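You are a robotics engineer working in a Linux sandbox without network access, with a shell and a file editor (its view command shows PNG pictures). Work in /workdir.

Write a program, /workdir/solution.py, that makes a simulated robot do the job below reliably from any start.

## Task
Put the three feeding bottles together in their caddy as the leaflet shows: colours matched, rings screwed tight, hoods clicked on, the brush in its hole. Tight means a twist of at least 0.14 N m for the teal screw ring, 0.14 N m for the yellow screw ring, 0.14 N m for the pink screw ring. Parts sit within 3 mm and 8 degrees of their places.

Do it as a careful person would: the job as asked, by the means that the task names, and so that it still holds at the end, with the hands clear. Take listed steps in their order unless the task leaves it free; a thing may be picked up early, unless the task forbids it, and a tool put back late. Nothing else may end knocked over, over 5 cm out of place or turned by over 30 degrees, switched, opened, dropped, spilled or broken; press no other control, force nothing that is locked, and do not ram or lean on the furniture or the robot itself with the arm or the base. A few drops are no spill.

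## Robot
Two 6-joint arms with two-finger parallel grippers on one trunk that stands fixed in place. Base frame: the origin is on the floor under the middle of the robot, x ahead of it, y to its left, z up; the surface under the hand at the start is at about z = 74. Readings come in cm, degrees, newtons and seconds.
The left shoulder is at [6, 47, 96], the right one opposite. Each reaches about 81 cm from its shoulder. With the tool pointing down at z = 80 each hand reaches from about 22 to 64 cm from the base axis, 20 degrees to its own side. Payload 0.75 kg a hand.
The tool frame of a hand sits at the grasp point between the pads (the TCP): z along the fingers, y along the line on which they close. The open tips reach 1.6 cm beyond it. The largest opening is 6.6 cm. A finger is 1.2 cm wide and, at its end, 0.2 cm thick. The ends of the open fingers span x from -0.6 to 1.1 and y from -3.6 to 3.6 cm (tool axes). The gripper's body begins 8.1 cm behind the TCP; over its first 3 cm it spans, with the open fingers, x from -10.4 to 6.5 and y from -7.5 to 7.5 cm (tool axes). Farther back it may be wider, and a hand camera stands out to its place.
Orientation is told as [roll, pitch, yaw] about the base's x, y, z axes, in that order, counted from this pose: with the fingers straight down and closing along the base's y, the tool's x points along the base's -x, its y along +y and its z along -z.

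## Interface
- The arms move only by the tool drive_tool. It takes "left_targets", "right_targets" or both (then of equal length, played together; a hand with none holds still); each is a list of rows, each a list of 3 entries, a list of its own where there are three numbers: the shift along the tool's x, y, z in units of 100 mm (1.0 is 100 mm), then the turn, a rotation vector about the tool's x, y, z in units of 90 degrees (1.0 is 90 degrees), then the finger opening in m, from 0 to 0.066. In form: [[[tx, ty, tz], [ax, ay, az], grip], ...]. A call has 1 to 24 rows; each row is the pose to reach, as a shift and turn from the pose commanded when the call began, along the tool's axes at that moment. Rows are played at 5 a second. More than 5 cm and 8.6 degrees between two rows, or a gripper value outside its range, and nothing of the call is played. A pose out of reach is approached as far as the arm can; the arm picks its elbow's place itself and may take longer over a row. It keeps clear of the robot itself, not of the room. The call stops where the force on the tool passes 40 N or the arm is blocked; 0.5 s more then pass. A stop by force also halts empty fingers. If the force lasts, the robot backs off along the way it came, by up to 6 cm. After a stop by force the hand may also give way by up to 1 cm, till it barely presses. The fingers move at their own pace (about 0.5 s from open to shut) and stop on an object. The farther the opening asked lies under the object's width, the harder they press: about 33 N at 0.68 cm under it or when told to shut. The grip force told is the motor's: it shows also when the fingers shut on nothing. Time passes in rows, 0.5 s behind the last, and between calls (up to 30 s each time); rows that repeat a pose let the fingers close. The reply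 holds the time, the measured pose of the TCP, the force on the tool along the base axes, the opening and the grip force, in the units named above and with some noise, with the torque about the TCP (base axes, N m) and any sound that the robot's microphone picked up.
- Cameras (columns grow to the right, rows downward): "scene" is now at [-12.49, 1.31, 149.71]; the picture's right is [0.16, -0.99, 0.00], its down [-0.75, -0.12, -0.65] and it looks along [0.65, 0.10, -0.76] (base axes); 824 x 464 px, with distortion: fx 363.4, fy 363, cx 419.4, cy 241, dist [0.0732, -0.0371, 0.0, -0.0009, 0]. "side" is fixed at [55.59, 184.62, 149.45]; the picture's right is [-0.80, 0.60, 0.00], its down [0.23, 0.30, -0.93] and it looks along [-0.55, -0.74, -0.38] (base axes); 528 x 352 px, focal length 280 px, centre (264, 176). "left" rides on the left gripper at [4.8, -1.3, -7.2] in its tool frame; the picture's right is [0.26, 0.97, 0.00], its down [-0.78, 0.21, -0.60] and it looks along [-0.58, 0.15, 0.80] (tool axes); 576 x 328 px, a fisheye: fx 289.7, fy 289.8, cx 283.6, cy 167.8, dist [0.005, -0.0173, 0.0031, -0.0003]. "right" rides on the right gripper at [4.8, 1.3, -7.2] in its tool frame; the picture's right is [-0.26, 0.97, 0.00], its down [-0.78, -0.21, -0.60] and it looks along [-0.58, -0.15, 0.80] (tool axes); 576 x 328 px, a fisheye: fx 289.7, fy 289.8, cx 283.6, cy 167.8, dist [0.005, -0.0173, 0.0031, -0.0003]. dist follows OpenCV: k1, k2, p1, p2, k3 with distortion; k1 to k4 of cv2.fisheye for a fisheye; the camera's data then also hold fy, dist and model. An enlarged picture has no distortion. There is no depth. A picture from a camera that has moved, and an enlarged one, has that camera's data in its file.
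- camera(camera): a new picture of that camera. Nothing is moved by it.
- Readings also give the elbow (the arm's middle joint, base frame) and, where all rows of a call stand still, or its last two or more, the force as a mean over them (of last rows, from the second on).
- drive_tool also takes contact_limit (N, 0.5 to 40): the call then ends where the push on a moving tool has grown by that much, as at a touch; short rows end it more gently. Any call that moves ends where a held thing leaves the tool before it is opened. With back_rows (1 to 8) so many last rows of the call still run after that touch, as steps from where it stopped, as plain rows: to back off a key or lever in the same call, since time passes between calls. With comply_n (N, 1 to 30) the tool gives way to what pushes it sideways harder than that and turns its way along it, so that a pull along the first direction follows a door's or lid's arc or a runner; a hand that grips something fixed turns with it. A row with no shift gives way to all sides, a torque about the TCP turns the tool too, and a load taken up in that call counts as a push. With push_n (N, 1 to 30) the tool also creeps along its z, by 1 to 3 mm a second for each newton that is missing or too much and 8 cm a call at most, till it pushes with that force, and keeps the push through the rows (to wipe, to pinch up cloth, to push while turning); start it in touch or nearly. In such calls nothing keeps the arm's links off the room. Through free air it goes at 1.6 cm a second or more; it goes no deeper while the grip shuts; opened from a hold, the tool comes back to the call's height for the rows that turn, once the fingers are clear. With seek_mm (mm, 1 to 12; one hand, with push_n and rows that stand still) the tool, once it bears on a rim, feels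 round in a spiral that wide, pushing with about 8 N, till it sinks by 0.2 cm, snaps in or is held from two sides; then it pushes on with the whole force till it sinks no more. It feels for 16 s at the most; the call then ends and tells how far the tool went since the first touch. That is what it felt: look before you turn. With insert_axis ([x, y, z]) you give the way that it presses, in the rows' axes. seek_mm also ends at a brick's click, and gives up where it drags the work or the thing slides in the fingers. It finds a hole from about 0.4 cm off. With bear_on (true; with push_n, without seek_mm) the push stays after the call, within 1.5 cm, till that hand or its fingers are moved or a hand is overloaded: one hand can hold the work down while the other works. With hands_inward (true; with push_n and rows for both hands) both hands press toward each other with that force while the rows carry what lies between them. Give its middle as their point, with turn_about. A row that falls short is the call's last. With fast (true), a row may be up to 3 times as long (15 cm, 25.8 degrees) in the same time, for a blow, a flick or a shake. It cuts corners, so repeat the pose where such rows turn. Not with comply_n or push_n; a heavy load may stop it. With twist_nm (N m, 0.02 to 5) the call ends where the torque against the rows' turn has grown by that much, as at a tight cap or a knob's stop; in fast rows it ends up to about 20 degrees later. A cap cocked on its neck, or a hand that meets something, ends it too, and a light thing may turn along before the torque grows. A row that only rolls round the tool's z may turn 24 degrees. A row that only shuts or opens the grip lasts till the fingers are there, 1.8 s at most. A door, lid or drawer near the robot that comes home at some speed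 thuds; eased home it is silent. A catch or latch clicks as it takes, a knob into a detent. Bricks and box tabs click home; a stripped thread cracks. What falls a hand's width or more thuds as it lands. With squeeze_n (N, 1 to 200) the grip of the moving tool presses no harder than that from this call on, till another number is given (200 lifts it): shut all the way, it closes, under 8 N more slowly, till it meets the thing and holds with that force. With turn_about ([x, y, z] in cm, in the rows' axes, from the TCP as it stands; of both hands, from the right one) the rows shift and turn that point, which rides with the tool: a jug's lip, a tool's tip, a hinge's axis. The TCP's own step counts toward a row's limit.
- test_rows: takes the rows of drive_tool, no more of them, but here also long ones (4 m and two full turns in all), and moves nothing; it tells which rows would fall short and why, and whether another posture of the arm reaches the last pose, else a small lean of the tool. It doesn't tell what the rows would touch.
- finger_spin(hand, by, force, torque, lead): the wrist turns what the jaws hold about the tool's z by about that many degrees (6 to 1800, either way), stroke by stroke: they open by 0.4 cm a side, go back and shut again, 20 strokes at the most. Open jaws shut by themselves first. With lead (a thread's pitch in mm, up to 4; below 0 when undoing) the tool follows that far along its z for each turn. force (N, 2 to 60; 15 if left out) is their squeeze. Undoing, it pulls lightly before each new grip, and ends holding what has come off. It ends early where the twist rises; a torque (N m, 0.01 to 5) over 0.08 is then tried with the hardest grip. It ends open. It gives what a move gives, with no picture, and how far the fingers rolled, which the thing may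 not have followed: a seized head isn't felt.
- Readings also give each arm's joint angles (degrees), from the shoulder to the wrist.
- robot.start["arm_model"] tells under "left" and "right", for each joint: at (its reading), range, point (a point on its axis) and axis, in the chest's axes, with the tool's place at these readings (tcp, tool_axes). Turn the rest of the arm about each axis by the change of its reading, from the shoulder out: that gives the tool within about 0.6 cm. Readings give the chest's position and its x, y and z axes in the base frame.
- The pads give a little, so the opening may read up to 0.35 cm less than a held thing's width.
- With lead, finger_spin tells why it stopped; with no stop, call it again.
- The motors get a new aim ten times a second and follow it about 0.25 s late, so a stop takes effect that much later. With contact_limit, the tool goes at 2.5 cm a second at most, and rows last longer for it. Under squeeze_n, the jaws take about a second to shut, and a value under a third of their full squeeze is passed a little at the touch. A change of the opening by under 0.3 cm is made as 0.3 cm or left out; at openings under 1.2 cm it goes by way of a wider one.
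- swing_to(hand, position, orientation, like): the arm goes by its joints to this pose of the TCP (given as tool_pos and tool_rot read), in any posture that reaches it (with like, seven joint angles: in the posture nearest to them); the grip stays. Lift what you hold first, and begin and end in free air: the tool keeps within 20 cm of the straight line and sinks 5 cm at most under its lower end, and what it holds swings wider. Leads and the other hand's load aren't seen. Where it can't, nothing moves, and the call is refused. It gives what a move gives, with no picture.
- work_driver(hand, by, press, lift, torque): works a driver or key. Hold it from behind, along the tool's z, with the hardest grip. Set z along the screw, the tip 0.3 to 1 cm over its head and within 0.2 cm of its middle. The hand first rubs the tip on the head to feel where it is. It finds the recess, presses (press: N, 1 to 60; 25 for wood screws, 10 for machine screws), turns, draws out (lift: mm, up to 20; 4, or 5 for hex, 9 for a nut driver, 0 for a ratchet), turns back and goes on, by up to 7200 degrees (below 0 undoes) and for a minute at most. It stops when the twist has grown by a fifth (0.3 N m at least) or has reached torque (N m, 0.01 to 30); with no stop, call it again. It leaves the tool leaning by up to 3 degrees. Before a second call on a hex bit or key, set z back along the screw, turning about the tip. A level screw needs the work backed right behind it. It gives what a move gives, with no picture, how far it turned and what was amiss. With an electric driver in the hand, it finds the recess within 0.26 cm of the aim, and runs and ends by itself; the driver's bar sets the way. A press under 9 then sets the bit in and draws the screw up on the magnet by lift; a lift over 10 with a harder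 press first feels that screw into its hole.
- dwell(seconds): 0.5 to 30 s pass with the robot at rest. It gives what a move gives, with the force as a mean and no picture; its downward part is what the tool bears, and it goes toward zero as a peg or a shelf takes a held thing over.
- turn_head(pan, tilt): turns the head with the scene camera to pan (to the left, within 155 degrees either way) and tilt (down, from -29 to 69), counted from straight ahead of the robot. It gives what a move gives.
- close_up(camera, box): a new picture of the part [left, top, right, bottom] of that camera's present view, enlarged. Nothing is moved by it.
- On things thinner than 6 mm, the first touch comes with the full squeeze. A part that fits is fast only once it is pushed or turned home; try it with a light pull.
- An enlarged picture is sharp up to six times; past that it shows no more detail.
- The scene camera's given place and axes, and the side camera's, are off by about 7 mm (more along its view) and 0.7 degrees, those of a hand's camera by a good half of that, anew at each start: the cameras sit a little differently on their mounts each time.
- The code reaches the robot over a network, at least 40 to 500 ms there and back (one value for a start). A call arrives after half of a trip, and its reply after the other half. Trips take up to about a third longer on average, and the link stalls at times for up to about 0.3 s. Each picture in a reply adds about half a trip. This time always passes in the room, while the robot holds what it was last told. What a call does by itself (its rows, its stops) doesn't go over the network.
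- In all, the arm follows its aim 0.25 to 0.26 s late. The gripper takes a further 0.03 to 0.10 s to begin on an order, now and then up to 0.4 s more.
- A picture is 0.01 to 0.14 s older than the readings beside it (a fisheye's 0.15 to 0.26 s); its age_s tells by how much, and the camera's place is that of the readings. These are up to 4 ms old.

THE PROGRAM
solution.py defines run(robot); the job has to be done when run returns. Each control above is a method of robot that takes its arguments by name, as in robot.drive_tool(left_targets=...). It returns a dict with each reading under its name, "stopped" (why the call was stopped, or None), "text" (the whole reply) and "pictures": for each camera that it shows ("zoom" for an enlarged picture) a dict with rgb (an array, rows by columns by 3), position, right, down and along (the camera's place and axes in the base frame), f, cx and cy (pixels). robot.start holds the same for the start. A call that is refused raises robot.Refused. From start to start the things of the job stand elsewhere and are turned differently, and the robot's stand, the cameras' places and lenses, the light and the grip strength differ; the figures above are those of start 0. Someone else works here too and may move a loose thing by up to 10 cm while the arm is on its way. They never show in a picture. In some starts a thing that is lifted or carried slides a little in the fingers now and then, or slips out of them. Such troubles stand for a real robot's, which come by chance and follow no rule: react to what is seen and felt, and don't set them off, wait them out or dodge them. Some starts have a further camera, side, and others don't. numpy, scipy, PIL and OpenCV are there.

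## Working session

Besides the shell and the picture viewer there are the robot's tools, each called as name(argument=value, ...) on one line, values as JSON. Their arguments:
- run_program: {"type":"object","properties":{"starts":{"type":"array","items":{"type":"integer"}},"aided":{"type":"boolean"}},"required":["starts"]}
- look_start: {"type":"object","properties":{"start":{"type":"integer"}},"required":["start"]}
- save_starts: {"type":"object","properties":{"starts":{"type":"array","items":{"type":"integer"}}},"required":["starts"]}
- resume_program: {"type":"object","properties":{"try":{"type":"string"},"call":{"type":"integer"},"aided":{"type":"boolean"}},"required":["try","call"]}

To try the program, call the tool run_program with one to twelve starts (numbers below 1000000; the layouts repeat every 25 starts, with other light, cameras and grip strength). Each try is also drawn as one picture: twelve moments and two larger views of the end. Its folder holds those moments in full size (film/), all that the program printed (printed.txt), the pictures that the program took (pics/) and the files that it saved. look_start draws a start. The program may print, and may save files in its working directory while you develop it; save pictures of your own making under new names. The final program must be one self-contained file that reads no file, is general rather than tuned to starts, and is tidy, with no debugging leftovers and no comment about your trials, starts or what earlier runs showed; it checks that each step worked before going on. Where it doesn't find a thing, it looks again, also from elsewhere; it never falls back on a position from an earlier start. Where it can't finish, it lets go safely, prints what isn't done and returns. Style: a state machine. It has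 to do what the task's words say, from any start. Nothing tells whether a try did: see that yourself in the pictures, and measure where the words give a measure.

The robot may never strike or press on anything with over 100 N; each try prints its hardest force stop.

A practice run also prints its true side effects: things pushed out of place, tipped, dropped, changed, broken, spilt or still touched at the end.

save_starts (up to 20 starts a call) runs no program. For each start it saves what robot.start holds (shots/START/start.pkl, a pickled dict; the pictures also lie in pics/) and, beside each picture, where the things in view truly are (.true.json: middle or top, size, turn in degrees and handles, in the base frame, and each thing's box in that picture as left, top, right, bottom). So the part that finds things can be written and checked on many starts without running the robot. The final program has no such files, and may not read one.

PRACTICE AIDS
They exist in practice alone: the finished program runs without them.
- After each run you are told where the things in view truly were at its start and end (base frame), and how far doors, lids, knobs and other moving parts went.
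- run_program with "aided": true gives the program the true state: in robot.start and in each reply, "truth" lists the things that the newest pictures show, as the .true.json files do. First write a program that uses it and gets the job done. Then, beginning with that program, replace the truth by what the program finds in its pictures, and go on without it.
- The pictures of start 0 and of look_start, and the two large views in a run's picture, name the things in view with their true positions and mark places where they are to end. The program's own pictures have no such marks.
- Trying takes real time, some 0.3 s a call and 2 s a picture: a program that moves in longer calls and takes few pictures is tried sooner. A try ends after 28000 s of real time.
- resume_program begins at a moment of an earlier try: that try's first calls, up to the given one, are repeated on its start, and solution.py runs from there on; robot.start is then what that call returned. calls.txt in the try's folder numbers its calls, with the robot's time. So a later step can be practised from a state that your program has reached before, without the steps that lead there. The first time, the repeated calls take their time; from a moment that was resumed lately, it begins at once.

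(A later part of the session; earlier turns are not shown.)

run_program(starts=[75,76,77,78,82,84,85,86,87,88,89,93], aided=true)

```text
start 75: the program ran to its end; ended at 2483 s after 1045 calls; force stops 0; side effects: none; picture: runs/026_start75/film.png
truly, at the start (base frame, cm): teal feeding bottle middle [40.5, 35.3, 80.4], turned 12.0 degrees; vent tube middle [32.0, 26.1, 76.3], turned -54.0 degrees; bottle teat middle [27.5, 2.9, 77.0], turned 100.0 degrees; yellow feeding bottle middle [57.8, 29.1, 80.4], turned -167.0 degrees; vent tube middle [56.0, 38.3, 77.7], turned -57.0 degrees; bottle teat middle [33.8, 34.8, 77.0], turned -97.0 degrees; pink feeding bottle middle [46.3, 20.1, 80.4], turned 60.0 degrees; vent tube middle [59.6, 9.0, 75.7], turned 51.0 degrees; bottle teat middle [39.0, -1.7, 77.0], turned 107.0 degrees; teat brush middle [33.5, -13.0, 80.9], turned -90.0 degrees; teal screw ring middle [49.7, -21.0, 76.3], turned 115.0 degrees; teal teat hood middle [42.5, -31.8, 77.1], turned -55.0 degrees; yellow screw ring middle [28.1, -20.2, 76.3], turned 105.0 degrees; yellow teat hood middle [49.4, -41.9, 76.1], turned 116.0 degrees; pink screw ring middle [39.6, -23.1, 76.3], turned -112.0 degrees; pink teat hood middle [56.7, -32.9, 77.1], turned 59.0 degrees
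truly, at the end (base frame, cm): teal feeding bottle middle [48.7, 10.4, 81.1], turned 118.0 degrees; vent tube middle [48.8, 2.0, 84.0], turned 17.0 degrees; bottle teat middle [48.7, 2.0, 88.8], turned -164.0 degrees; yellow feeding bottle middle [48.7, 2.0, 81.1], turned 101.0 degrees; vent tube middle [48.7, 10.4, 84.0], turned -117.0 degrees; bottle teat middle [48.7, 10.4, 88.8], turned 4.0 degrees; pink feeding bottle middle [48.6, -6.6, 81.1], turned -125.0 degrees; vent tube middle [48.7, -6.5, 84.0], turned 147.0 degrees; bottle teat middle [48.7, -6.5, 88.8], turned -67.0 degrees; teat brush middle [48.6, -13.3, 81.6], turned 60.0 degrees; teal screw ring middle [48.7, 10.4, 86.7], turned 61.0 degrees; teal teat hood middle [48.7, 10.4, 89.4], turned -167.0 degrees; yellow screw ring middle [48.7, 2.0, 86.7], turned -30.0 degrees; yellow teat hood middle [48.7, 2.0, 89.4], turned 1.0 degrees; pink screw ring middle [48.6, -6.6, 86.7], turned -43.0 degrees; pink teat hood middle [48.6, -6.6, 89.4], turned 84.0 degrees
The three bottles and the brush are in the caddy.
calls 1045 time 2483 cpu 162 views 193

start 76: the program ran to its end; ended at 2374 s after 1150 calls; force stops 0; side effects: none; picture: runs/026_start76/film.png
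truly, at the start (base frame, cm): teal feeding bottle middle [49.6, 29.4, 80.4], turned -151.0 degrees; vent tube middle [43.7, 36.8, 76.3], turned 117.0 degrees; bottle teat middle [38.4, 1.1, 77.0], turned -165.0 degrees; yellow feeding bottle middle [61.2, 39.9, 80.4], turned -54.0 degrees; vent tube middle [35.8, 35.6, 75.8], turned 118.0 degrees; bottle teat middle [50.0, -3.5, 77.0], turned 94.0 degrees; pink feeding bottle middle [45.4, 45.4, 79.4], turned -90.0 degrees; vent tube middle [67.9, 24.7, 76.3], turned -24.0 degrees; bottle teat middle [45.6, 6.1, 77.0], turned -73.0 degrees; teat brush middle [43.5, -8.0, 80.9], turned -90.0 degrees; teal screw ring middle [61.9, -15.9, 76.3], turned 113.0 degrees; teal teat hood middle [45.6, -33.4, 76.7], turned 94.0 degrees; yellow screw ring middle [37.9, -8.6, 76.3], turned 165.0 degrees; yellow teat hood middle [43.2, -17.5, 77.1], turned 68.0 degrees; pink screw ring middle [35.5, 9.4, 76.1], turned -36.0 degrees; pink teat hood middle [62.1, -30.6, 77.1], turned 88.0 degrees
truly, at the end (base frame, cm): teal feeding bottle middle [58.6, 15.2, 81.1], turned 34.0 degrees; vent tube middle [58.6, 7.0, 84.0], turned 30.0 degrees; bottle teat middle [58.5, 6.9, 88.8], turned -117.0 degrees; yellow feeding bottle middle [58.5, 6.9, 81.1], turned -124.0 degrees; vent tube middle [58.6, -1.7, 84.0], turned 7.0 degrees; bottle teat middle [58.6, -1.7, 88.8], turned 62.0 degrees; pink feeding bottle middle [58.6, -1.7, 81.1], turned 11.0 degrees; vent tube middle [58.6, 15.2, 84.0], turned -78.0 degrees; bottle teat middle [58.6, 15.2, 88.8], turned -90.0 degrees; teat brush middle [58.6, -8.2, 81.6], turned -1.0 degrees; teal screw ring middle [58.6, 15.2, 86.7], turned 129.0 degrees; teal teat hood middle [58.6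, 15.2, 89.4], turned -74.0 degrees; yellow screw ring middle [58.5, 6.9, 86.7], turned 172.0 degrees; yellow teat hood middle [58.5, 6.9, 89.4], turned 124.0 degrees; pink screw ring middle [58.6, -1.7, 86.7], turned -162.0 degrees; pink teat hood middle [58.6, -1.7, 89.4], turned 126.0 degrees
Setback: the purple vent is not where it was
Setback: there is no room for the left hand at the tan teat
Setback: the tan teat is not where it was
The three bottles and the brush are in the caddy.
calls 1150 time 2374 cpu 159 views 207

start 77: the program ran to its end; ended at 2268 s after 1130 calls; force stops 0; side effects: none; picture: runs/026_start77/film.png
truly, at the start (base frame, cm): teal feeding bottle middle [35.8, 30.7, 79.4], turned 28.0 degrees; vent tube middle [45.0, -7.9, 76.3], turned -10.0 degrees; bottle teat middle [37.3, 6.0, 77.0], turned 168.0 degrees; yellow feeding bottle middle [72.7, 24.9, 76.6], turned 88.0 degrees; vent tube middle [43.8, 28.9, 77.7], turned -53.0 degrees; bottle teat middle [29.9, -13.2, 76.5], turned -106.0 degrees; pink feeding bottle middle [35.0, 21.8, 80.4], turned -7.0 degrees; vent tube middle [61.4, -10.2, 76.3], turned -176.0 degrees; bottle teat middle [36.6, -5.9, 77.0], turned 62.0 degrees; teat brush middle [38.5, -23.0, 80.9], turned -90.0 degrees; teal screw ring middle [57.1, -34.2, 76.3], turned -166.0 degrees; teal teat hood middle [43.7, -26.2, 77.1], turned 91.0 degrees; yellow screw ring middle [30.9, -24.4, 76.2], turned 87.0 degrees; yellow teat hood middle [36.8, -39.4, 77.1], turned -64.0 degrees; pink screw ring middle [50.4, -42.8, 76.3], turned -66.0 degrees; pink teat hood middle [59.4, -45.0, 77.1], turned 8.0 degrees
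truly, at the end (base frame, cm): teal feeding bottle middle [53.6, 0.4, 81.1], turned 109.0 degrees; vent tube middle [53.6, -8.1, 84.0], turned -80.0 degrees; bottle teat middle [53.6, 0.4, 88.8], turned 98.0 degrees; yellow feeding bottle middle [53.6, -8.1, 81.1], turned -13.0 degrees; vent tube middle [53.6, 0.4, 84.0], turned 83.0 degrees; bottle teat middle [53.6, -16.6, 88.8], turned 51.0 degrees; pink feeding bottle middle [53.6, -16.6, 81.1], turned -3.0 degrees; vent tube middle [53.6, -16.6, 84.0], turned -4.0 degrees; bottle teat middle [53.6, -8.1, 88.8], turned -67.0 degrees; teat brush middle [53.6, -23.2, 81.6], turned 154.0 degrees; teal screw ring middle [53.6, 0.4, 86.7], turned -102.0 degrees; teal teat hood middle [53.6, 0.4, 89.4], turned 57.0 degrees; yellow screw ring middle [53.6, -8.1, 86.7], turned -164.0 degrees; yellow teat hood middle [53.6, -8.1, 89.4], turned 105.0 degrees; pink screw ring middle [53.6, -16.6, 86.7], turned 123.0 degrees; pink teat hood middle [53.6, -16.6, 89.4], turned 35.0 degrees
Setback: the tan teat is not in the hand
Setback: the tan teat does not sit in its place
The three bottles and the brush are in the caddy.
calls 1130 time 2268 cpu 185 views 210

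start 78: the program ran to its end; ended at 2126 s after 1154 calls; force stops 0; side effects: none; picture: runs/026_start78/film.png
truly, at the start (base frame, cm): teal feeding bottle middle [49.5, 44.0, 79.4], turned 25.0 degrees; vent tube middle [49.8, -0.4, 76.3], turned -174.0 degrees; bottle teat middle [48.9, 9.8, 77.0], turned 135.0 degrees; yellow feeding bottle middle [66.6, 49.2, 76.6], turned -179.0 degrees; vent tube middle [40.3, 43.3, 77.7], turned 120.0 degrees; bottle teat middle [34.9, 14.2, 76.5], turned 66.0 degrees; pink feeding bottle middle [37.6, 34.8, 80.4], turned -76.0 degrees; vent tube middle [59.7, 41.2, 77.7], turned -15.0 degrees; bottle teat middle [56.8, -17.4, 77.0], turned 11.0 degrees; teat brush middle [43.5, -8.0, 80.9], turned -90.0 degrees; teal screw ring middle [68.6, -10.2, 76.3], turned 82.0 degrees; teal teat hood middle [37.7, -33.0, 76.7], turned 162.0 degrees; yellow screw ring middle [45.5, -24.5, 76.3], turned -88.0 degrees; yellow teat hood middle [37.9, -23.0, 77.1], turned -43.0 degrees; pink screw ring middle [53.2, -35.7, 75.3], turned 25.0 degrees; pink teat hood middle [72.7, -30.8, 76.1], turned 168.0 degrees
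truly, at the end (base frame, cm): teal feeding bottle middle [58.6, 15.2, 81.1], turned 123.0 degrees; vent tube middle [58.6, -1.5, 84.0], turned 73.0 degrees; bottle teat middle [58.5, 7.0, 88.8], turned 104.0 degrees; yellow feeding bottle middle [58.5, 6.9, 81.1], turned 15.0 degrees; vent tube middle [58.6, 15.2, 84.0], turned -145.0 degrees; bottle teat middle [58.7, 15.2, 88.8], turned 161.0 degrees; pink feeding bottle middle [58.6, -1.6, 81.1], turned 50.0 degrees; vent tube middle [58.5, 7.0, 84.0], turned 15.0 degrees; bottle teat middle [58.6, -1.6, 88.8], turned -97.0 degrees; teat brush middle [58.6, -8.2, 81.6], turned -1.0 degrees; teal screw ring middle [58.6, 15.2, 86.7], turned 60.0 degrees; teal teat hood middle [58.6, 15.2, 89.4], turned -7.0 degrees; yellow screw ring middle [58.5, 6.9, 86.7], turned 159.0 degrees; yellow teat hood middle [58.5, 6.9, 89.4], turned 59.0 degrees; pink screw ring middle [58.6, -1.6, 86.7], turned -112.0 degrees; pink teat hood middle [58.6, -1.6, 89.4], turned -167.0 degrees
Setback: the right arm was stopped: stopped in row 4 (right hand): the held thing left the tool; the commanded pose is now the measured one
Setback: the left arm was stopped: stopped in row 5 (left hand): the held thing left the tool; the commanded pose is now the measured one
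The three bottles and the brush are in the caddy.
calls 1154 time 2126 cpu 129 views 205

start 82: the program ran to its end; ended at 1877 s after 1089 calls; force stops 0; side effects: none; picture: runs/026_start82/film.png
truly, at the start (base frame, cm): teal feeding bottle middle [53.3, 39.9, 79.4], turned 130.0 degrees; vent tube middle [37.8, 28.0, 76.3], turned 150.0 degrees; bottle teat middle [37.8, -5.1, 77.0], turned 152.0 degrees; yellow feeding bottle middle [67.4, 29.6, 79.4], turned -109.0 degrees; vent tube middle [32.1, 14.5, 76.3], turned 170.0 degrees; bottle teat middle [30.1, 3.4, 76.6], turned 48.0 degrees; pink feeding bottle middle [37.4, 45.1, 76.6], turned 175.0 degrees; vent tube middle [55.1, 20.8, 76.3], turned -148.0 degrees; bottle teat middle [47.2, -30.9, 77.0], turned 156.0 degrees; teat brush middle [38.5, -13.0, 80.9], turned -90.0 degrees; teal screw ring middle [60.2, -21.5, 76.3], turned -73.0 degrees; teal teat hood middle [38.9, -41.2, 76.1], turned -178.0 degrees; yellow screw ring middle [33.6, -29.5, 76.3], turned -154.0 degrees; yellow teat hood middle [47.2, -41.9, 76.1], turned 105.0 degrees; pink screw ring middle [32.6, -15.5, 76.3], turned 75.0 degrees; pink teat hood middle [61.7, -34.1, 77.1], turned -10.0 degrees
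truly, at the end (base frame, cm): teal feeding bottle middle [53.6, 10.4, 81.1], turned 177.0 degrees; vent tube middle [53.5, 1.9, 84.0], turned -61.0 degrees; bottle teat middle [53.5, 10.4, 88.8], turned 116.0 degrees; yellow feeding bottle middle [53.5, 1.9, 81.1], turned 97.0 degrees; vent tube middle [53.5, 10.3, 84.0], turned -93.0 degrees; bottle teat middle [53.5, 1.9, 88.8], turned 86.0 degrees; pink feeding bottle middle [53.5, -6.6, 81.1], turned 31.0 degrees; vent tube middle [53.5, -6.6, 84.0], turned 29.0 degrees; bottle teat middle [53.5, -6.6, 88.8], turned -34.0 degrees; teat brush middle [53.4, -13.2, 81.6], turned 124.0 degrees; teal screw ring middle [53.6, 10.4, 86.7], turned -71.0 degrees; teal teat hood middle [53.6, 10.4, 89.4], turned 169.0 degrees; yellow screw ring middle [53.5, 1.9, 86.7], turned -11.0 degrees; yellow teat hood middle [53.5, 1.9, 89.4], turned -63.0 degrees; pink screw ring middle [53.5, -6.6, 86.7], turned 113.0 degrees; pink teat hood middle [53.5, -6.6, 89.4], turned 18.0 degrees
Setback: the yellow ring is not where it was
The three bottles and the brush are in the caddy.
calls 1089 time 1877 cpu 148 views 196

start 84: the program ran to its end; ended at 729 s after 350 calls; force stops 0; side effects: none; picture: runs/026_start84/film.png
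truly, at the start (base frame, cm): teal feeding bottle middle [49.2, 38.5, 79.4], turned 180.0 degrees; vent tube middle [40.2, 4.0, 76.3], turned 165.0 degrees; bottle teat middle [43.2, 11.9, 77.0], turned 3.0 degrees; yellow feeding bottle middle [62.0, 24.5, 80.4], turned -161.0 degrees; vent tube middle [43.7, 30.4, 76.3], turned 131.0 degrees; bottle teat middle [30.2, 25.1, 76.6], turned -90.0 degrees; pink feeding bottle middle [34.6, 43.5, 76.6], turned -3.0 degrees; vent tube middle [68.1, 32.8, 77.7], turned -98.0 degrees; bottle teat middle [43.8, -2.5, 77.0], turned -42.0 degrees; teat brush middle [38.5, -13.0, 80.9], turned -90.0 degrees; teal screw ring middle [62.7, -6.9, 76.3], turned 135.0 degrees; teal teat hood middle [51.7, -34.5, 77.1], turned -126.0 degrees; yellow screw ring middle [34.4, -40.1, 75.3], turned -102.0 degrees; yellow teat hood middle [43.0, -41.2, 76.1], turned 147.0 degrees; pink screw ring middle [35.9, -6.9, 76.3], turned -166.0 degrees; pink teat hood middle [63.1, -34.6, 77.1], turned -88.0 degrees
truly, at the end (base frame, cm): teal feeding bottle middle [53.6, 10.3, 81.1], turned -48.0 degrees; vent tube middle [40.2, 4.0, 76.3], turned 165.0 degrees; bottle teat middle [43.2, 11.9, 77.0], turned 4.0 degrees; yellow feeding bottle middle [53.7, 1.8, 81.1], turned 152.0 degrees; vent tube middle [43.7, 30.4, 76.3], turned 131.0 degrees; bottle teat middle [30.2, 25.1, 76.6], turned -90.0 degrees; pink feeding bottle middle [34.6, 43.5, 76.6], turned -3.0 degrees; vent tube middle [68.1, 32.8, 77.7], turned -98.0 degrees; bottle teat middle [43.8, -2.5, 77.0], turned -42.0 degrees; teat brush middle [38.5, -13.0, 80.9], turned -90.0 degrees; teal screw ring middle [36.6, 15.8, 76.3], turned 173.0 degrees; teal teat hood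 middle [51.7, -34.5, 77.1], turned -126.0 degrees; yellow screw ring middle [34.4, -40.1, 75.3], turned -102.0 degrees; yellow teat hood middle [43.0, -41.2, 76.1], turned 147.0 degrees; pink screw ring middle [35.9, -6.9, 76.3], turned -166.0 degrees; pink teat hood middle [63.1, -34.6, 77.1], turned -88.0 degrees
Not done: pink bottle, purple vent, purple vent, purple vent, tan teat, tan teat, tan teat, teal ring, yellow ring, pink ring, teal hood, yellow hood, pink hood, orange brush
calls 350 time 729 cpu 92 views 98

start 85: the program did not end by itself; ended at 276 s after 145 calls; force stops 0; side effects: none; picture: runs/026_start85/film.png
truly, at the start (base frame, cm): teal feeding bottle middle [43.2, 19.9, 80.4], turned -44.0 degrees; vent tube middle [33.1, -5.7, 75.7], turned -86.0 degrees; bottle teat middle [44.1, -9.6, 77.0], turned -9.0 degrees; yellow feeding bottle middle [58.2, 45.0, 76.7], turned -4.0 degrees; vent tube middle [48.9, 38.1, 77.7], turned -46.0 degrees; bottle teat middle [38.8, -26.0, 77.0], turned -171.0 degrees; pink feeding bottle middle [32.9, 33.1, 80.4], turned 115.0 degrees; vent tube middle [62.0, -1.1, 76.3], turned 35.0 degrees; bottle teat middle [30.0, 13.6, 76.6], turned 16.0 degrees; teat brush middle [38.5, -13.0, 80.9], turned -90.0 degrees; teal screw ring middle [66.3, -33.0, 75.9], turned -135.0 degrees; teal teat hood middle [45.0, -40.4, 76.1], turned -5.0 degrees; yellow screw ring middle [35.2, -39.8, 75.3], turned 32.0 degrees; yellow teat hood middle [29.3, -22.5, 76.6], turned -44.0 degrees; pink screw ring middle [55.3, -40.2, 75.3], turned -151.0 degrees; pink teat hood middle [57.3, -28.2, 77.1], turned 6.0 degrees
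truly, at the end (base frame, cm): teal feeding bottle middle [43.2, 19.9, 80.4], turned -44.0 degrees; vent tube middle [33.1, -5.7, 75.7], turned -86.0 degrees; bottle teat middle [44.1, -9.6, 77.0], turned -9.0 degrees; yellow feeding bottle middle [58.2, 45.0, 76.7], turned -4.0 degrees; vent tube middle [48.9, 38.1, 77.7], turned -46.0 degrees; bottle teat middle [38.8, -26.0, 77.0], turned -171.0 degrees; pink feeding bottle middle [32.9, 33.1, 80.4], turned 115.0 degrees; vent tube middle [62.0, -1.1, 76.3], turned 35.0 degrees; bottle teat middle [30.0, 13.6, 76.6], turned 16.0 degrees; teat brush middle [38.5, -13.0, 80.9], turned -90.0 degrees; teal screw ring middle [66.3, -33.0, 75.9], turned -135.0 degrees; teal teat hood middle [45.0, -40.4, 76.1], turned -5.0 degrees; yellow screw ring middle [35.2, -39.8, 75.3], turned 32.0 degrees; yellow teat hood middle [29.3, -22.5, 76.6], turned -44.0 degrees; pink screw ring middle [55.3, -40.2, 75.3], turned -151.0 degrees; pink teat hood middle [57.3, -28.2, 77.1], turned 6.0 degrees

start 86: the program ran to its end; ended at 2108 s after 1241 calls; force stops 0; side effects: none; picture: runs/026_start86/film.png
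truly, at the start (base frame, cm): teal feeding bottle middle [53.7, 44.8, 76.7], turned -175.0 degrees; vent tube middle [35.8, 28.6, 77.7], turned 83.0 degrees; bottle teat middle [43.1, 31.7, 77.0], turned -141.0 degrees; yellow feeding bottle middle [67.3, 28.2, 80.4], turned 88.0 degrees; vent tube middle [46.5, 12.8, 76.3], turned -169.0 degrees; bottle teat middle [54.2, -19.2, 77.0], turned -6.0 degrees; pink feeding bottle middle [44.9, 40.6, 79.4], turned -49.0 degrees; vent tube middle [68.1, 14.6, 76.3], turned -25.0 degrees; bottle teat middle [47.2, -1.3, 77.0], turned 5.0 degrees; teat brush middle [43.5, -13.0, 80.9], turned -90.0 degrees; teal screw ring middle [72.2, -34.8, 75.3], turned -167.0 degrees; teal teat hood middle [45.8, -30.5, 77.1], turned 115.0 degrees; yellow screw ring middle [50.2, -39.2, 75.3], turned 18.0 degrees; yellow teat hood middle [36.0, -37.1, 76.6], turned 158.0 degrees; pink screw ring middle [37.4, -14.4, 76.3], turned -150.0 degrees; pink teat hood middle [68.8, -19.0, 77.1], turned 87.0 degrees
truly, at the end (base frame, cm): teal feeding bottle middle [58.5, 10.3, 81.1], turned -170.0 degrees; vent tube middle [58.5, 10.3, 84.0], turned 6.0 degrees; bottle teat middle [58.5, 10.3, 88.8], turned 129.0 degrees; yellow feeding bottle middle [58.4, 1.9, 81.1], turned 91.0 degrees; vent tube middle [58.6, -6.6, 84.0], turned -177.0 degrees; bottle teat middle [58.6, -6.6, 88.8], turned 82.0 degrees; pink feeding bottle middle [58.6, -6.5, 81.1], turned -36.0 degrees; vent tube middle [58.3, 1.9, 84.0], turned -22.0 degrees; bottle teat middle [58.4, 1.9, 88.8], turned -18.0 degrees; teat brush middle [58.5, -13.2, 81.6], turned 14.0 degrees; teal screw ring middle [58.5, 10.3, 86.7], turned 49.0 degrees; teal teat hood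 middle [58.5, 10.3, 89.4], turned 0.0 degrees; yellow screw ring middle [58.4, 1.9, 86.7], turned -102.0 degrees; yellow teat hood middle [58.4, 1.9, 89.4], turned -34.0 degrees; pink screw ring middle [58.6, -6.5, 86.7], turned 129.0 degrees; pink teat hood middle [58.6, -6.5, 89.4], turned 100.0 degrees
Setback: the right arm was stopped: stopped in row 5 (right hand): the held thing left the tool; the commanded pose is now the measured one
The three bottles and the brush are in the caddy.
calls 1241 time 2108 cpu 169 views 209

start 87: the program ran to its end; ended at 1800 s after 1052 calls; force stops 0; side effects: none; picture: runs/026_start87/film.png
truly, at the start (base frame, cm): teal feeding bottle middle [50.4, 28.9, 80.4], turned 25.0 degrees; vent tube middle [35.2, 35.9, 77.7], turned 74.0 degrees; bottle teat middle [42.4, 13.8, 77.0], turned -94.0 degrees; yellow feeding bottle middle [61.9, 26.1, 80.4], turned 72.0 degrees; vent tube middle [34.1, 19.6, 76.3], turned 52.0 degrees; bottle teat middle [30.0, 2.5, 76.6], turned -67.0 degrees; pink feeding bottle middle [37.9, 3.7, 80.4], turned 92.0 degrees; vent tube middle [64.5, 4.3, 75.8], turned -98.0 degrees; bottle teat middle [37.5, 29.8, 77.0], turned 86.0 degrees; teat brush middle [38.5, -13.0, 80.9], turned -90.0 degrees; teal screw ring middle [62.7, -24.2, 76.3], turned -117.0 degrees; teal teat hood middle [41.9, -41.6, 76.1], turned 98.0 degrees; yellow screw ring middle [37.9, -18.5, 76.3], turned 167.0 degrees; yellow teat hood middle [39.7, -33.8, 77.1], turned 159.0 degrees; pink screw ring middle [56.7, -39.6, 75.3], turned 59.0 degrees; pink teat hood middle [67.6, -32.2, 76.1], turned 80.0 degrees
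truly, at the end (base frame, cm): teal feeding bottle middle [53.7, 10.4, 81.1], turned -171.0 degrees; vent tube middle [53.7, 10.5, 84.0], turned -149.0 degrees; bottle teat middle [53.7, 10.5, 88.8], turned 84.0 degrees; yellow feeding bottle middle [53.7, 1.9, 81.1], turned -15.0 degrees; vent tube middle [53.7, 1.9, 84.0], turned 78.0 degrees; bottle teat middle [53.7, 1.9, 88.8], turned 36.0 degrees; pink feeding bottle middle [53.6, -6.6, 81.1], turned 29.0 degrees; vent tube middle [53.6, -6.6, 84.0], turned -7.0 degrees; bottle teat middle [53.6, -6.7, 88.8], turned 174.0 degrees; teat brush middle [53.6, -13.2, 81.6], turned 125.0 degrees; teal screw ring middle [53.7, 10.4, 86.7], turned 172.0 degrees; teal teat hood middle [53.7, 10.4, 89.4], turned 8.0 degrees; yellow screw ring middle [53.7, 1.9, 86.7], turned 45.0 degrees; yellow teat hood middle [53.7, 1.9, 89.4], turned 37.0 degrees; pink screw ring middle [53.6, -6.6, 86.7], turned 174.0 degrees; pink teat hood middle [53.6, -6.6, 89.4], turned 98.0 degrees
The three bottles and the brush are in the caddy.
calls 1052 time 1800 cpu 152 views 193

start 88: the program ran to its end; ended at 2640 s after 1277 calls; force stops 0; side effects: none; picture: runs/026_start88/film.png
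truly, at the start (base frame, cm): teal feeding bottle middle [48.3, 30.4, 79.4], turned 96.0 degrees; vent tube middle [35.7, 26.9, 77.7], turned -104.0 degrees; bottle teat middle [48.2, 10.0, 77.0], turned 1.0 degrees; yellow feeding bottle middle [64.0, 25.1, 80.4], turned 160.0 degrees; vent tube middle [36.3, 3.7, 75.7], turned -149.0 degrees; bottle teat middle [46.9, -7.7, 77.0], turned -146.0 degrees; pink feeding bottle middle [45.6, 18.6, 80.4], turned 104.0 degrees; vent tube middle [63.4, 14.6, 76.3], turned 77.0 degrees; bottle teat middle [36.6, -8.8, 77.0], turned 43.0 degrees; teat brush middle [43.5, -23.0, 80.9], turned -90.0 degrees; teal screw ring middle [68.9, -42.7, 76.3], turned 34.0 degrees; teal teat hood middle [35.4, -17.2, 76.8], turned -113.0 degrees; yellow screw ring middle [42.9, -36.1, 76.3], turned 56.0 degrees; yellow teat hood middle [39.3, -49.0, 76.6], turned -100.0 degrees; pink screw ring middle [52.3, -39.3, 76.3], turned -113.0 degrees; pink teat hood middle [67.5, -23.5, 77.1], turned -140.0 degrees
truly, at the end (base frame, cm): teal feeding bottle middle [58.7, 0.3, 81.1], turned 172.0 degrees; vent tube middle [58.7, 0.3, 84.0], turned 39.0 degrees; bottle teat middle [58.6, 0.3, 88.8], turned -83.0 degrees; yellow feeding bottle middle [58.6, -8.2, 81.1], turned 53.0 degrees; vent tube middle [58.7, -8.2, 84.0], turned -37.0 degrees; pink feeding bottle middle [58.6, -16.7, 81.1], turned -121.0 degrees; vent tube middle [58.7, -16.7, 84.0], turned 35.0 degrees; bottle teat middle [58.7, -16.7, 88.8], turned -128.0 degrees; teat brush middle [58.6, -23.3, 81.6], turned 48.0 degrees; teal screw ring middle [58.7, 0.3, 86.7], turned 63.0 degrees; teal teat hood middle [58.7, 0.3, 89.4], turned 74.0 degrees; yellow screw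 ring middle [58.6, -8.2, 86.7], turned -138.0 degrees; yellow teat hood middle [58.6, -8.2, 89.4], turned 56.0 degrees; pink screw ring middle [58.6, -16.7, 86.7], turned 69.0 degrees; pink teat hood middle [58.6, -16.7, 89.4], turned -138.0 degrees
Setback: the right arm was stopped: stopped in row 9 (right hand): the held thing left the tool; the commanded pose is now the measured one
Setback: the fingers missed the teal ring
The three bottles and the brush are in the caddy.
calls 1277 time 2639 cpu 191 views 224

start 89: the program ran to its end; ended at 2011 s after 1152 calls; force stops 0; side effects: none; picture: runs/026_start89/film.png
truly, at the start (base frame, cm): teal feeding bottle middle [48.3, 48.6, 79.4], turned -76.0 degrees; vent tube middle [43.8, 24.1, 76.3], turned 165.0 degrees; bottle teat middle [30.3, 30.3, 76.6], turned 151.0 degrees; yellow feeding bottle middle [71.9, 39.7, 76.7], turned -91.0 degrees; vent tube middle [30.2, 23.2, 77.7], turned 28.0 degrees; bottle teat middle [49.7, 38.4, 77.0], turned 95.0 degrees; pink feeding bottle middle [33.8, 39.3, 80.4], turned -25.0 degrees; vent tube middle [60.8, 29.9, 76.3], turned 142.0 degrees; bottle teat middle [29.8, -0.8, 76.5], turned 106.0 degrees; teat brush middle [38.5, -3.0, 80.9], turned -90.0 degrees; teal screw ring middle [59.5, -18.9, 76.3], turned -158.0 degrees; teal teat hood middle [56.0, -30.1, 76.1], turned 169.0 degrees; yellow screw ring middle [32.0, -19.3, 76.3], turned 180.0 degrees; yellow teat hood middle [43.2, -14.1, 77.1], turned 86.0 degrees; pink screw ring middle [45.6, -31.9, 75.3], turned 16.0 degrees; pink teat hood middle [68.1, -17.4, 76.1], turned -151.0 degrees
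truly, at the end (base frame, cm): teal feeding bottle middle [53.6, 20.3, 81.1], turned 76.0 degrees; vent tube middle [53.6, 20.2, 84.0], turned 102.0 degrees; bottle teat middle [53.6, 11.7, 88.8], turned 159.0 degrees; yellow feeding bottle middle [53.7, 11.8, 81.1], turned 124.0 degrees; vent tube middle [53.7, 11.7, 84.0], turned 42.0 degrees; bottle teat middle [53.6, 20.2, 88.8], turned -145.0 degrees; pink feeding bottle middle [53.5, 3.5, 81.1], turned -98.0 degrees; vent tube middle [53.4, 3.5, 84.0], turned -96.0 degrees; bottle teat middle [53.4, 3.5, 88.8], turned -11.0 degrees; teat brush middle [53.5, -3.2, 81.6], turned -96.0 degrees; teal screw ring middle [53.6, 20.3, 86.7], turned -114.0 degrees; teal teat hood middle [53.6, 20.3, 89.4], turned -12.0 degrees; yellow screw ring middle [53.7, 11.8, 86.7], turned 128.0 degrees; yellow teat hood middle [53.7, 11.8, 89.4], turned 92.0 degrees; pink screw ring middle [53.5, 3.5, 86.7], turned -85.0 degrees; pink teat hood middle [53.5, 3.5, 89.4], turned -139.0 degrees
Setback: the teal ring is not where it was
Setback: the orange brush is not where it was
The three bottles and the brush are in the caddy.
calls 1152 time 2011 cpu 151 views 212

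start 93: the program ran to its end; ended at 1979 s after 1054 calls; force stops 0; side effects: none; picture: runs/026_start93/film.png
truly, at the start (base frame, cm): teal feeding bottle middle [44.8, 30.8, 79.4], turned -165.0 degrees; vent tube middle [44.0, -2.0, 76.3], turned 167.0 degrees; bottle teat middle [34.5, 0.1, 77.0], turned 126.0 degrees; yellow feeding bottle middle [61.2, 24.1, 80.4], turned 95.0 degrees; vent tube middle [43.8, 12.3, 76.3], turned 180.0 degrees; bottle teat middle [29.7, 7.1, 76.5], turned 44.0 degrees; pink feeding bottle middle [33.6, -9.8, 80.4], turned 91.0 degrees; vent tube middle [62.2, 5.3, 76.1], turned 77.0 degrees; bottle teat middle [30.1, -24.7, 76.6], turned -115.0 degrees; teat brush middle [38.5, -23.0, 80.9], turned -90.0 degrees; teal screw ring middle [62.4, -33.0, 76.3], turned -179.0 degrees; teal teat hood middle [48.3, -51.0, 76.1], turned -71.0 degrees; yellow screw ring middle [34.5, -36.1, 76.3], turned -135.0 degrees; yellow teat hood middle [48.0, -42.0, 77.1], turned -90.0 degrees; pink screw ring middle [40.6, -47.4, 76.1], turned -4.0 degrees; pink teat hood middle [63.6, -47.4, 76.7], turned 24.0 degrees
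truly, at the end (base frame, cm): teal feeding bottle middle [53.7, 0.4, 81.1], turned 166.0 degrees; vent tube middle [53.5, -8.3, 84.0], turned -13.0 degrees; bottle teat middle [53.7, 0.4, 88.8], turned -122.0 degrees; yellow feeding bottle middle [53.6, -8.2, 81.1], turned -132.0 degrees; vent tube middle [53.7, 0.4, 84.0], turned -116.0 degrees; bottle teat middle [53.5, -8.3, 88.8], turned -138.0 degrees; pink feeding bottle middle [53.5, -16.7, 81.1], turned -134.0 degrees; vent tube middle [53.6, -16.8, 84.0], turned 43.0 degrees; bottle teat middle [53.6, -16.7, 88.8], turned 29.0 degrees; teat brush middle [53.3, -23.4, 81.6], turned 112.0 degrees; teal screw ring middle [53.7, 0.4, 86.7], turned -25.0 degrees; teal teat hood middle [53.7, 0.4, 89.4], turned 176.0 degrees; yellow screw ring middle [53.6, -8.2, 86.7], turned 40.0 degrees; yellow teat hood middle [53.6, -8.2, 89.4], turned 146.0 degrees; pink screw ring middle [53.5, -16.7, 86.7], turned 61.0 degrees; pink teat hood middle [53.5, -16.7, 89.4], turned 139.0 degrees
The three bottles and the brush are in the caddy.
calls 1054 time 1979 cpu 164 views 193
```

```bash
cd /workdir; ls; ls runs | tail -30; cat runs/026_start84/notes.txt | head -80; echo ----; cat runs/026_start85/printed.txt | tail -30; ls runs/026_start85
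```

```text
build.py
pics
runs
shots
solution.py
src
start0
tmp
024_start13
024_start14
024_start4
024_start5
024_start7
024_start8
025_start50
025_start51
025_start52
025_start53
025_start57
025_start58
025_start59
025_start60
025_start61
025_start62
025_start68
025_start70
026_start75
026_start76
026_start77
026_start78
026_start82
026_start84
026_start85
026_start86
026_start87
026_start88
026_start89
026_start93
[0 0s] STATE begin 
[2 4s] STATE find_caddy 
[96 186s] STATE survey 
[146 265s] lost []
[146 265s] STATE choose 
[146 265s] move teal ring right 35 0 5.16 hole None [36.21 15.82 75.07]
[146 265s] STATE inspect teal ring
[150 276s] other way up 0.53 against 0.82
[150 276s] follow teal ring [62.34 -6.68 75.11] [ 0.01 -0.01  1.  ] moved [ 0.03  0.13 -0.04] share 0.82 cover 0.98 sight 0.95
[153 285s] follow teal ring [62.31 -6.85 75.18] [ 0.01 -0.    1.  ] moved [-0.03 -0.15  0.07] share 0.72 cover 0.97 sight 0.88
[153 285s] STATE take teal ring
[156 289s] follow teal ring [62.31 -6.86 75.18] [0.01 0.   1.  ] moved [ 0.   -0.01 -0.  ] share 0.69 cover 0.96 sight 0.74
[159 296s] gripped 5.06 of 5.16 miss 0.06 [0.14 0.03 0.14]
[162 300s] in hand [ 1.07 -0.05  2.09] [-0.56  0.01 -0.83] moved [-0.17 -0.05  0.16] 1.1 share 0.85 gap 5.06
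[162 300s] STATE carry teal ring
[166 311s] in hand [ 1.07 -0.05  2.08] [-0.56  0.01 -0.83] moved [ 0.   -0.   -0.01] 0.1 share 0.82 gap 5.06
[166 311s] STATE set_down teal ring
[171 324s] other way up 0.65 against 0.94
[171 324s] follow teal ring [36.12 15.85 75.06] [-0.01 -0.01  1.  ] moved [-0.06 -0.05  0.03] share 0.94 cover 0.98 sight 0.92
[171 324s] STATE choose teal ring
[171 324s] move teal bottle left 35 0 5.4 hole 0 [53.21 10.32 75.77]
[171 324s] STATE inspect teal bottle
[177 349s] follow teal bottle [48.75 38.31 74.19] [0.01 0.03 1.  ] moved [-0.13 -0.2  -0.08] share 0.91 cover 0.99 sight 1.00
[180 355s] follow teal bottle [48.86 38.43 74.19] [-0.01  0.01  1.  ] moved [0.07 0.1  0.  ] share 0.71 cover 0.91 sight 1.00
[180 355s] STATE take teal bottle
[183 360s] follow teal bottle [48.85 38.43 74.18] [-0.01  0.01  1.  ] moved [-0.   -0.   -0.01] share 0.72 cover 0.91 sight 1.00
[188 370s] gripped 5.23 of 5.4 miss 0.03 [-0.09 -0.05 -0.03]
[191 373s] in hand [ 3.94 -0.06  5.43] [-0.57  0.01 -0.82] moved [-0.07 -0.06  0.1 ] 1.0 share 0.77 gap 5.23
[191 373s] STATE carry teal bottle
[195 387s] caddy? 97 [-0.    0.05  0.05]
[198 391s] in hand [ 3.91 -0.05  5.44] [-0.56  0.01 -0.83] moved [-0.04  0.01  0.02] 0.3 share 0.71 gap 5.23
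[198 391s] STATE insert teal bottle
[199 394s] line up [ 0.06 -0.2  -0.06] 0.05950252665138578 0.43868465663230993
[200 396s] line up [-0.08  0.21  0.1 ] -0.10185434476623811 0.23985428984569993
[201 398s] line up [-0.07 -0.14 -0.04] 0.03727214209844476 0.24419141083135523
[202 400s] peck 1.5 miss 0 lag 0.06 [ 0.03 -0.02  1.56] [1.2, 0.8, 2.2]
[203 402s] peck -0.2 miss 0 lag 0.14 [ 0.09 -0.12  0.14] [1.0, 0.6, 5.9]
[203 402s] STATE release teal bottle
[207 408s] in place? teal bottle [ 0.15 -0.13  0.07] across 0.20 tilt 0.3 share 0.56 cover 0.97 sight 0.65
[207 408s] STATE choose teal bottle
[207 408s] move yellow bottle left 25 0 5.4 hole 1 [53.2   1.87 75.7 ]
[207 408s] STATE inspect yellow bottle
[211 418s] follow yellow bottle [61.7  24.36 75.12] [-0.01  0.    1.  ] moved [ 0.01 -0.15 -0.08] share 0.82 cover 0.96 sight 1.00
[215 427s] follow yellow bottle [61.69 24.49 75.26] [-0.01  0.01  1.  ] moved [-0.01  0.14  0.15] share 0.79 cover 0.90 sight 0.93
[215 427s] STATE take yellow bottle
[218 431s] follow yellow bottle [61.7  24.49 75.25] [-0.  0.  1.] moved [ 0.01 -0.01 -0.01] share 0.78 cover 0.88 sight 0.96
[222 438s] gripped 5.21 of 5.4 miss 0.04 [0.14 0.06 0.12]
[225 441s] in hand [3.18 0.05 6.2 ] [-0.44 -0.   -0.9 ] moved [0.03 0.05 0.14] 0.8 share 0.72 gap 5.21
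[225 441s] STATE carry yellow bottle
[228 448s] caddy? 106 [ 0.06 -0.16 -0.02]
[231 454s] in hand [3.11 0.07 6.15] [-0.42 -0.01 -0.91] moved [-0.07  0.02 -0.06] 0.9 share 0.76 gap 5.21
[231 454s] STATE insert yellow bottle
[232 457s] line up [ 0.15 -0.03  0.1 ] -0.09720678846427688 0.4795261830532865
[233 460s] line up [-0.07 -0.13  0.02] -0.017828822875799233 0.42085506374998577
[234 462s] line up [0.11 0.12 0.11] -0.10603536187770146 0.5741307797318612
[235 464s] peck 1.5 miss 0 lag 0.18 [0.12 0.1  1.68] [0.3, -1.6, 2.9]
[236 466s] peck -0.2 miss 0 lag 0.14 [0.11 0.02 0.14] [-4.1, 4.1, 4.2]
[236 466s] STATE release yellow bottle
[240 471s] in place? yellow bottle [0.13 0.03 0.07] across 0.14 tilt 0.2 share 0.58 cover 0.95 sight 0.58
[240 471s] STATE choose yellow bottle
[240 471s] STATE search pink bottle
[247 496s] search pink bottle True [34.15 40.45 76.6 ] lost []
[247 496s] STATE choose pink bottle
[247 496s] STATE survey pink bottle
[297 604s] lost []
[297 604s] STATE choose pink bottle
[297 604s] STATE survey pink bottle
[349 713s] lost []
[349 713s] STATE choose pink bottle
[349 713s] STATE finish pink bottle
----
calls.txt
film
film.png
pics
printed.txt
solution.py
```

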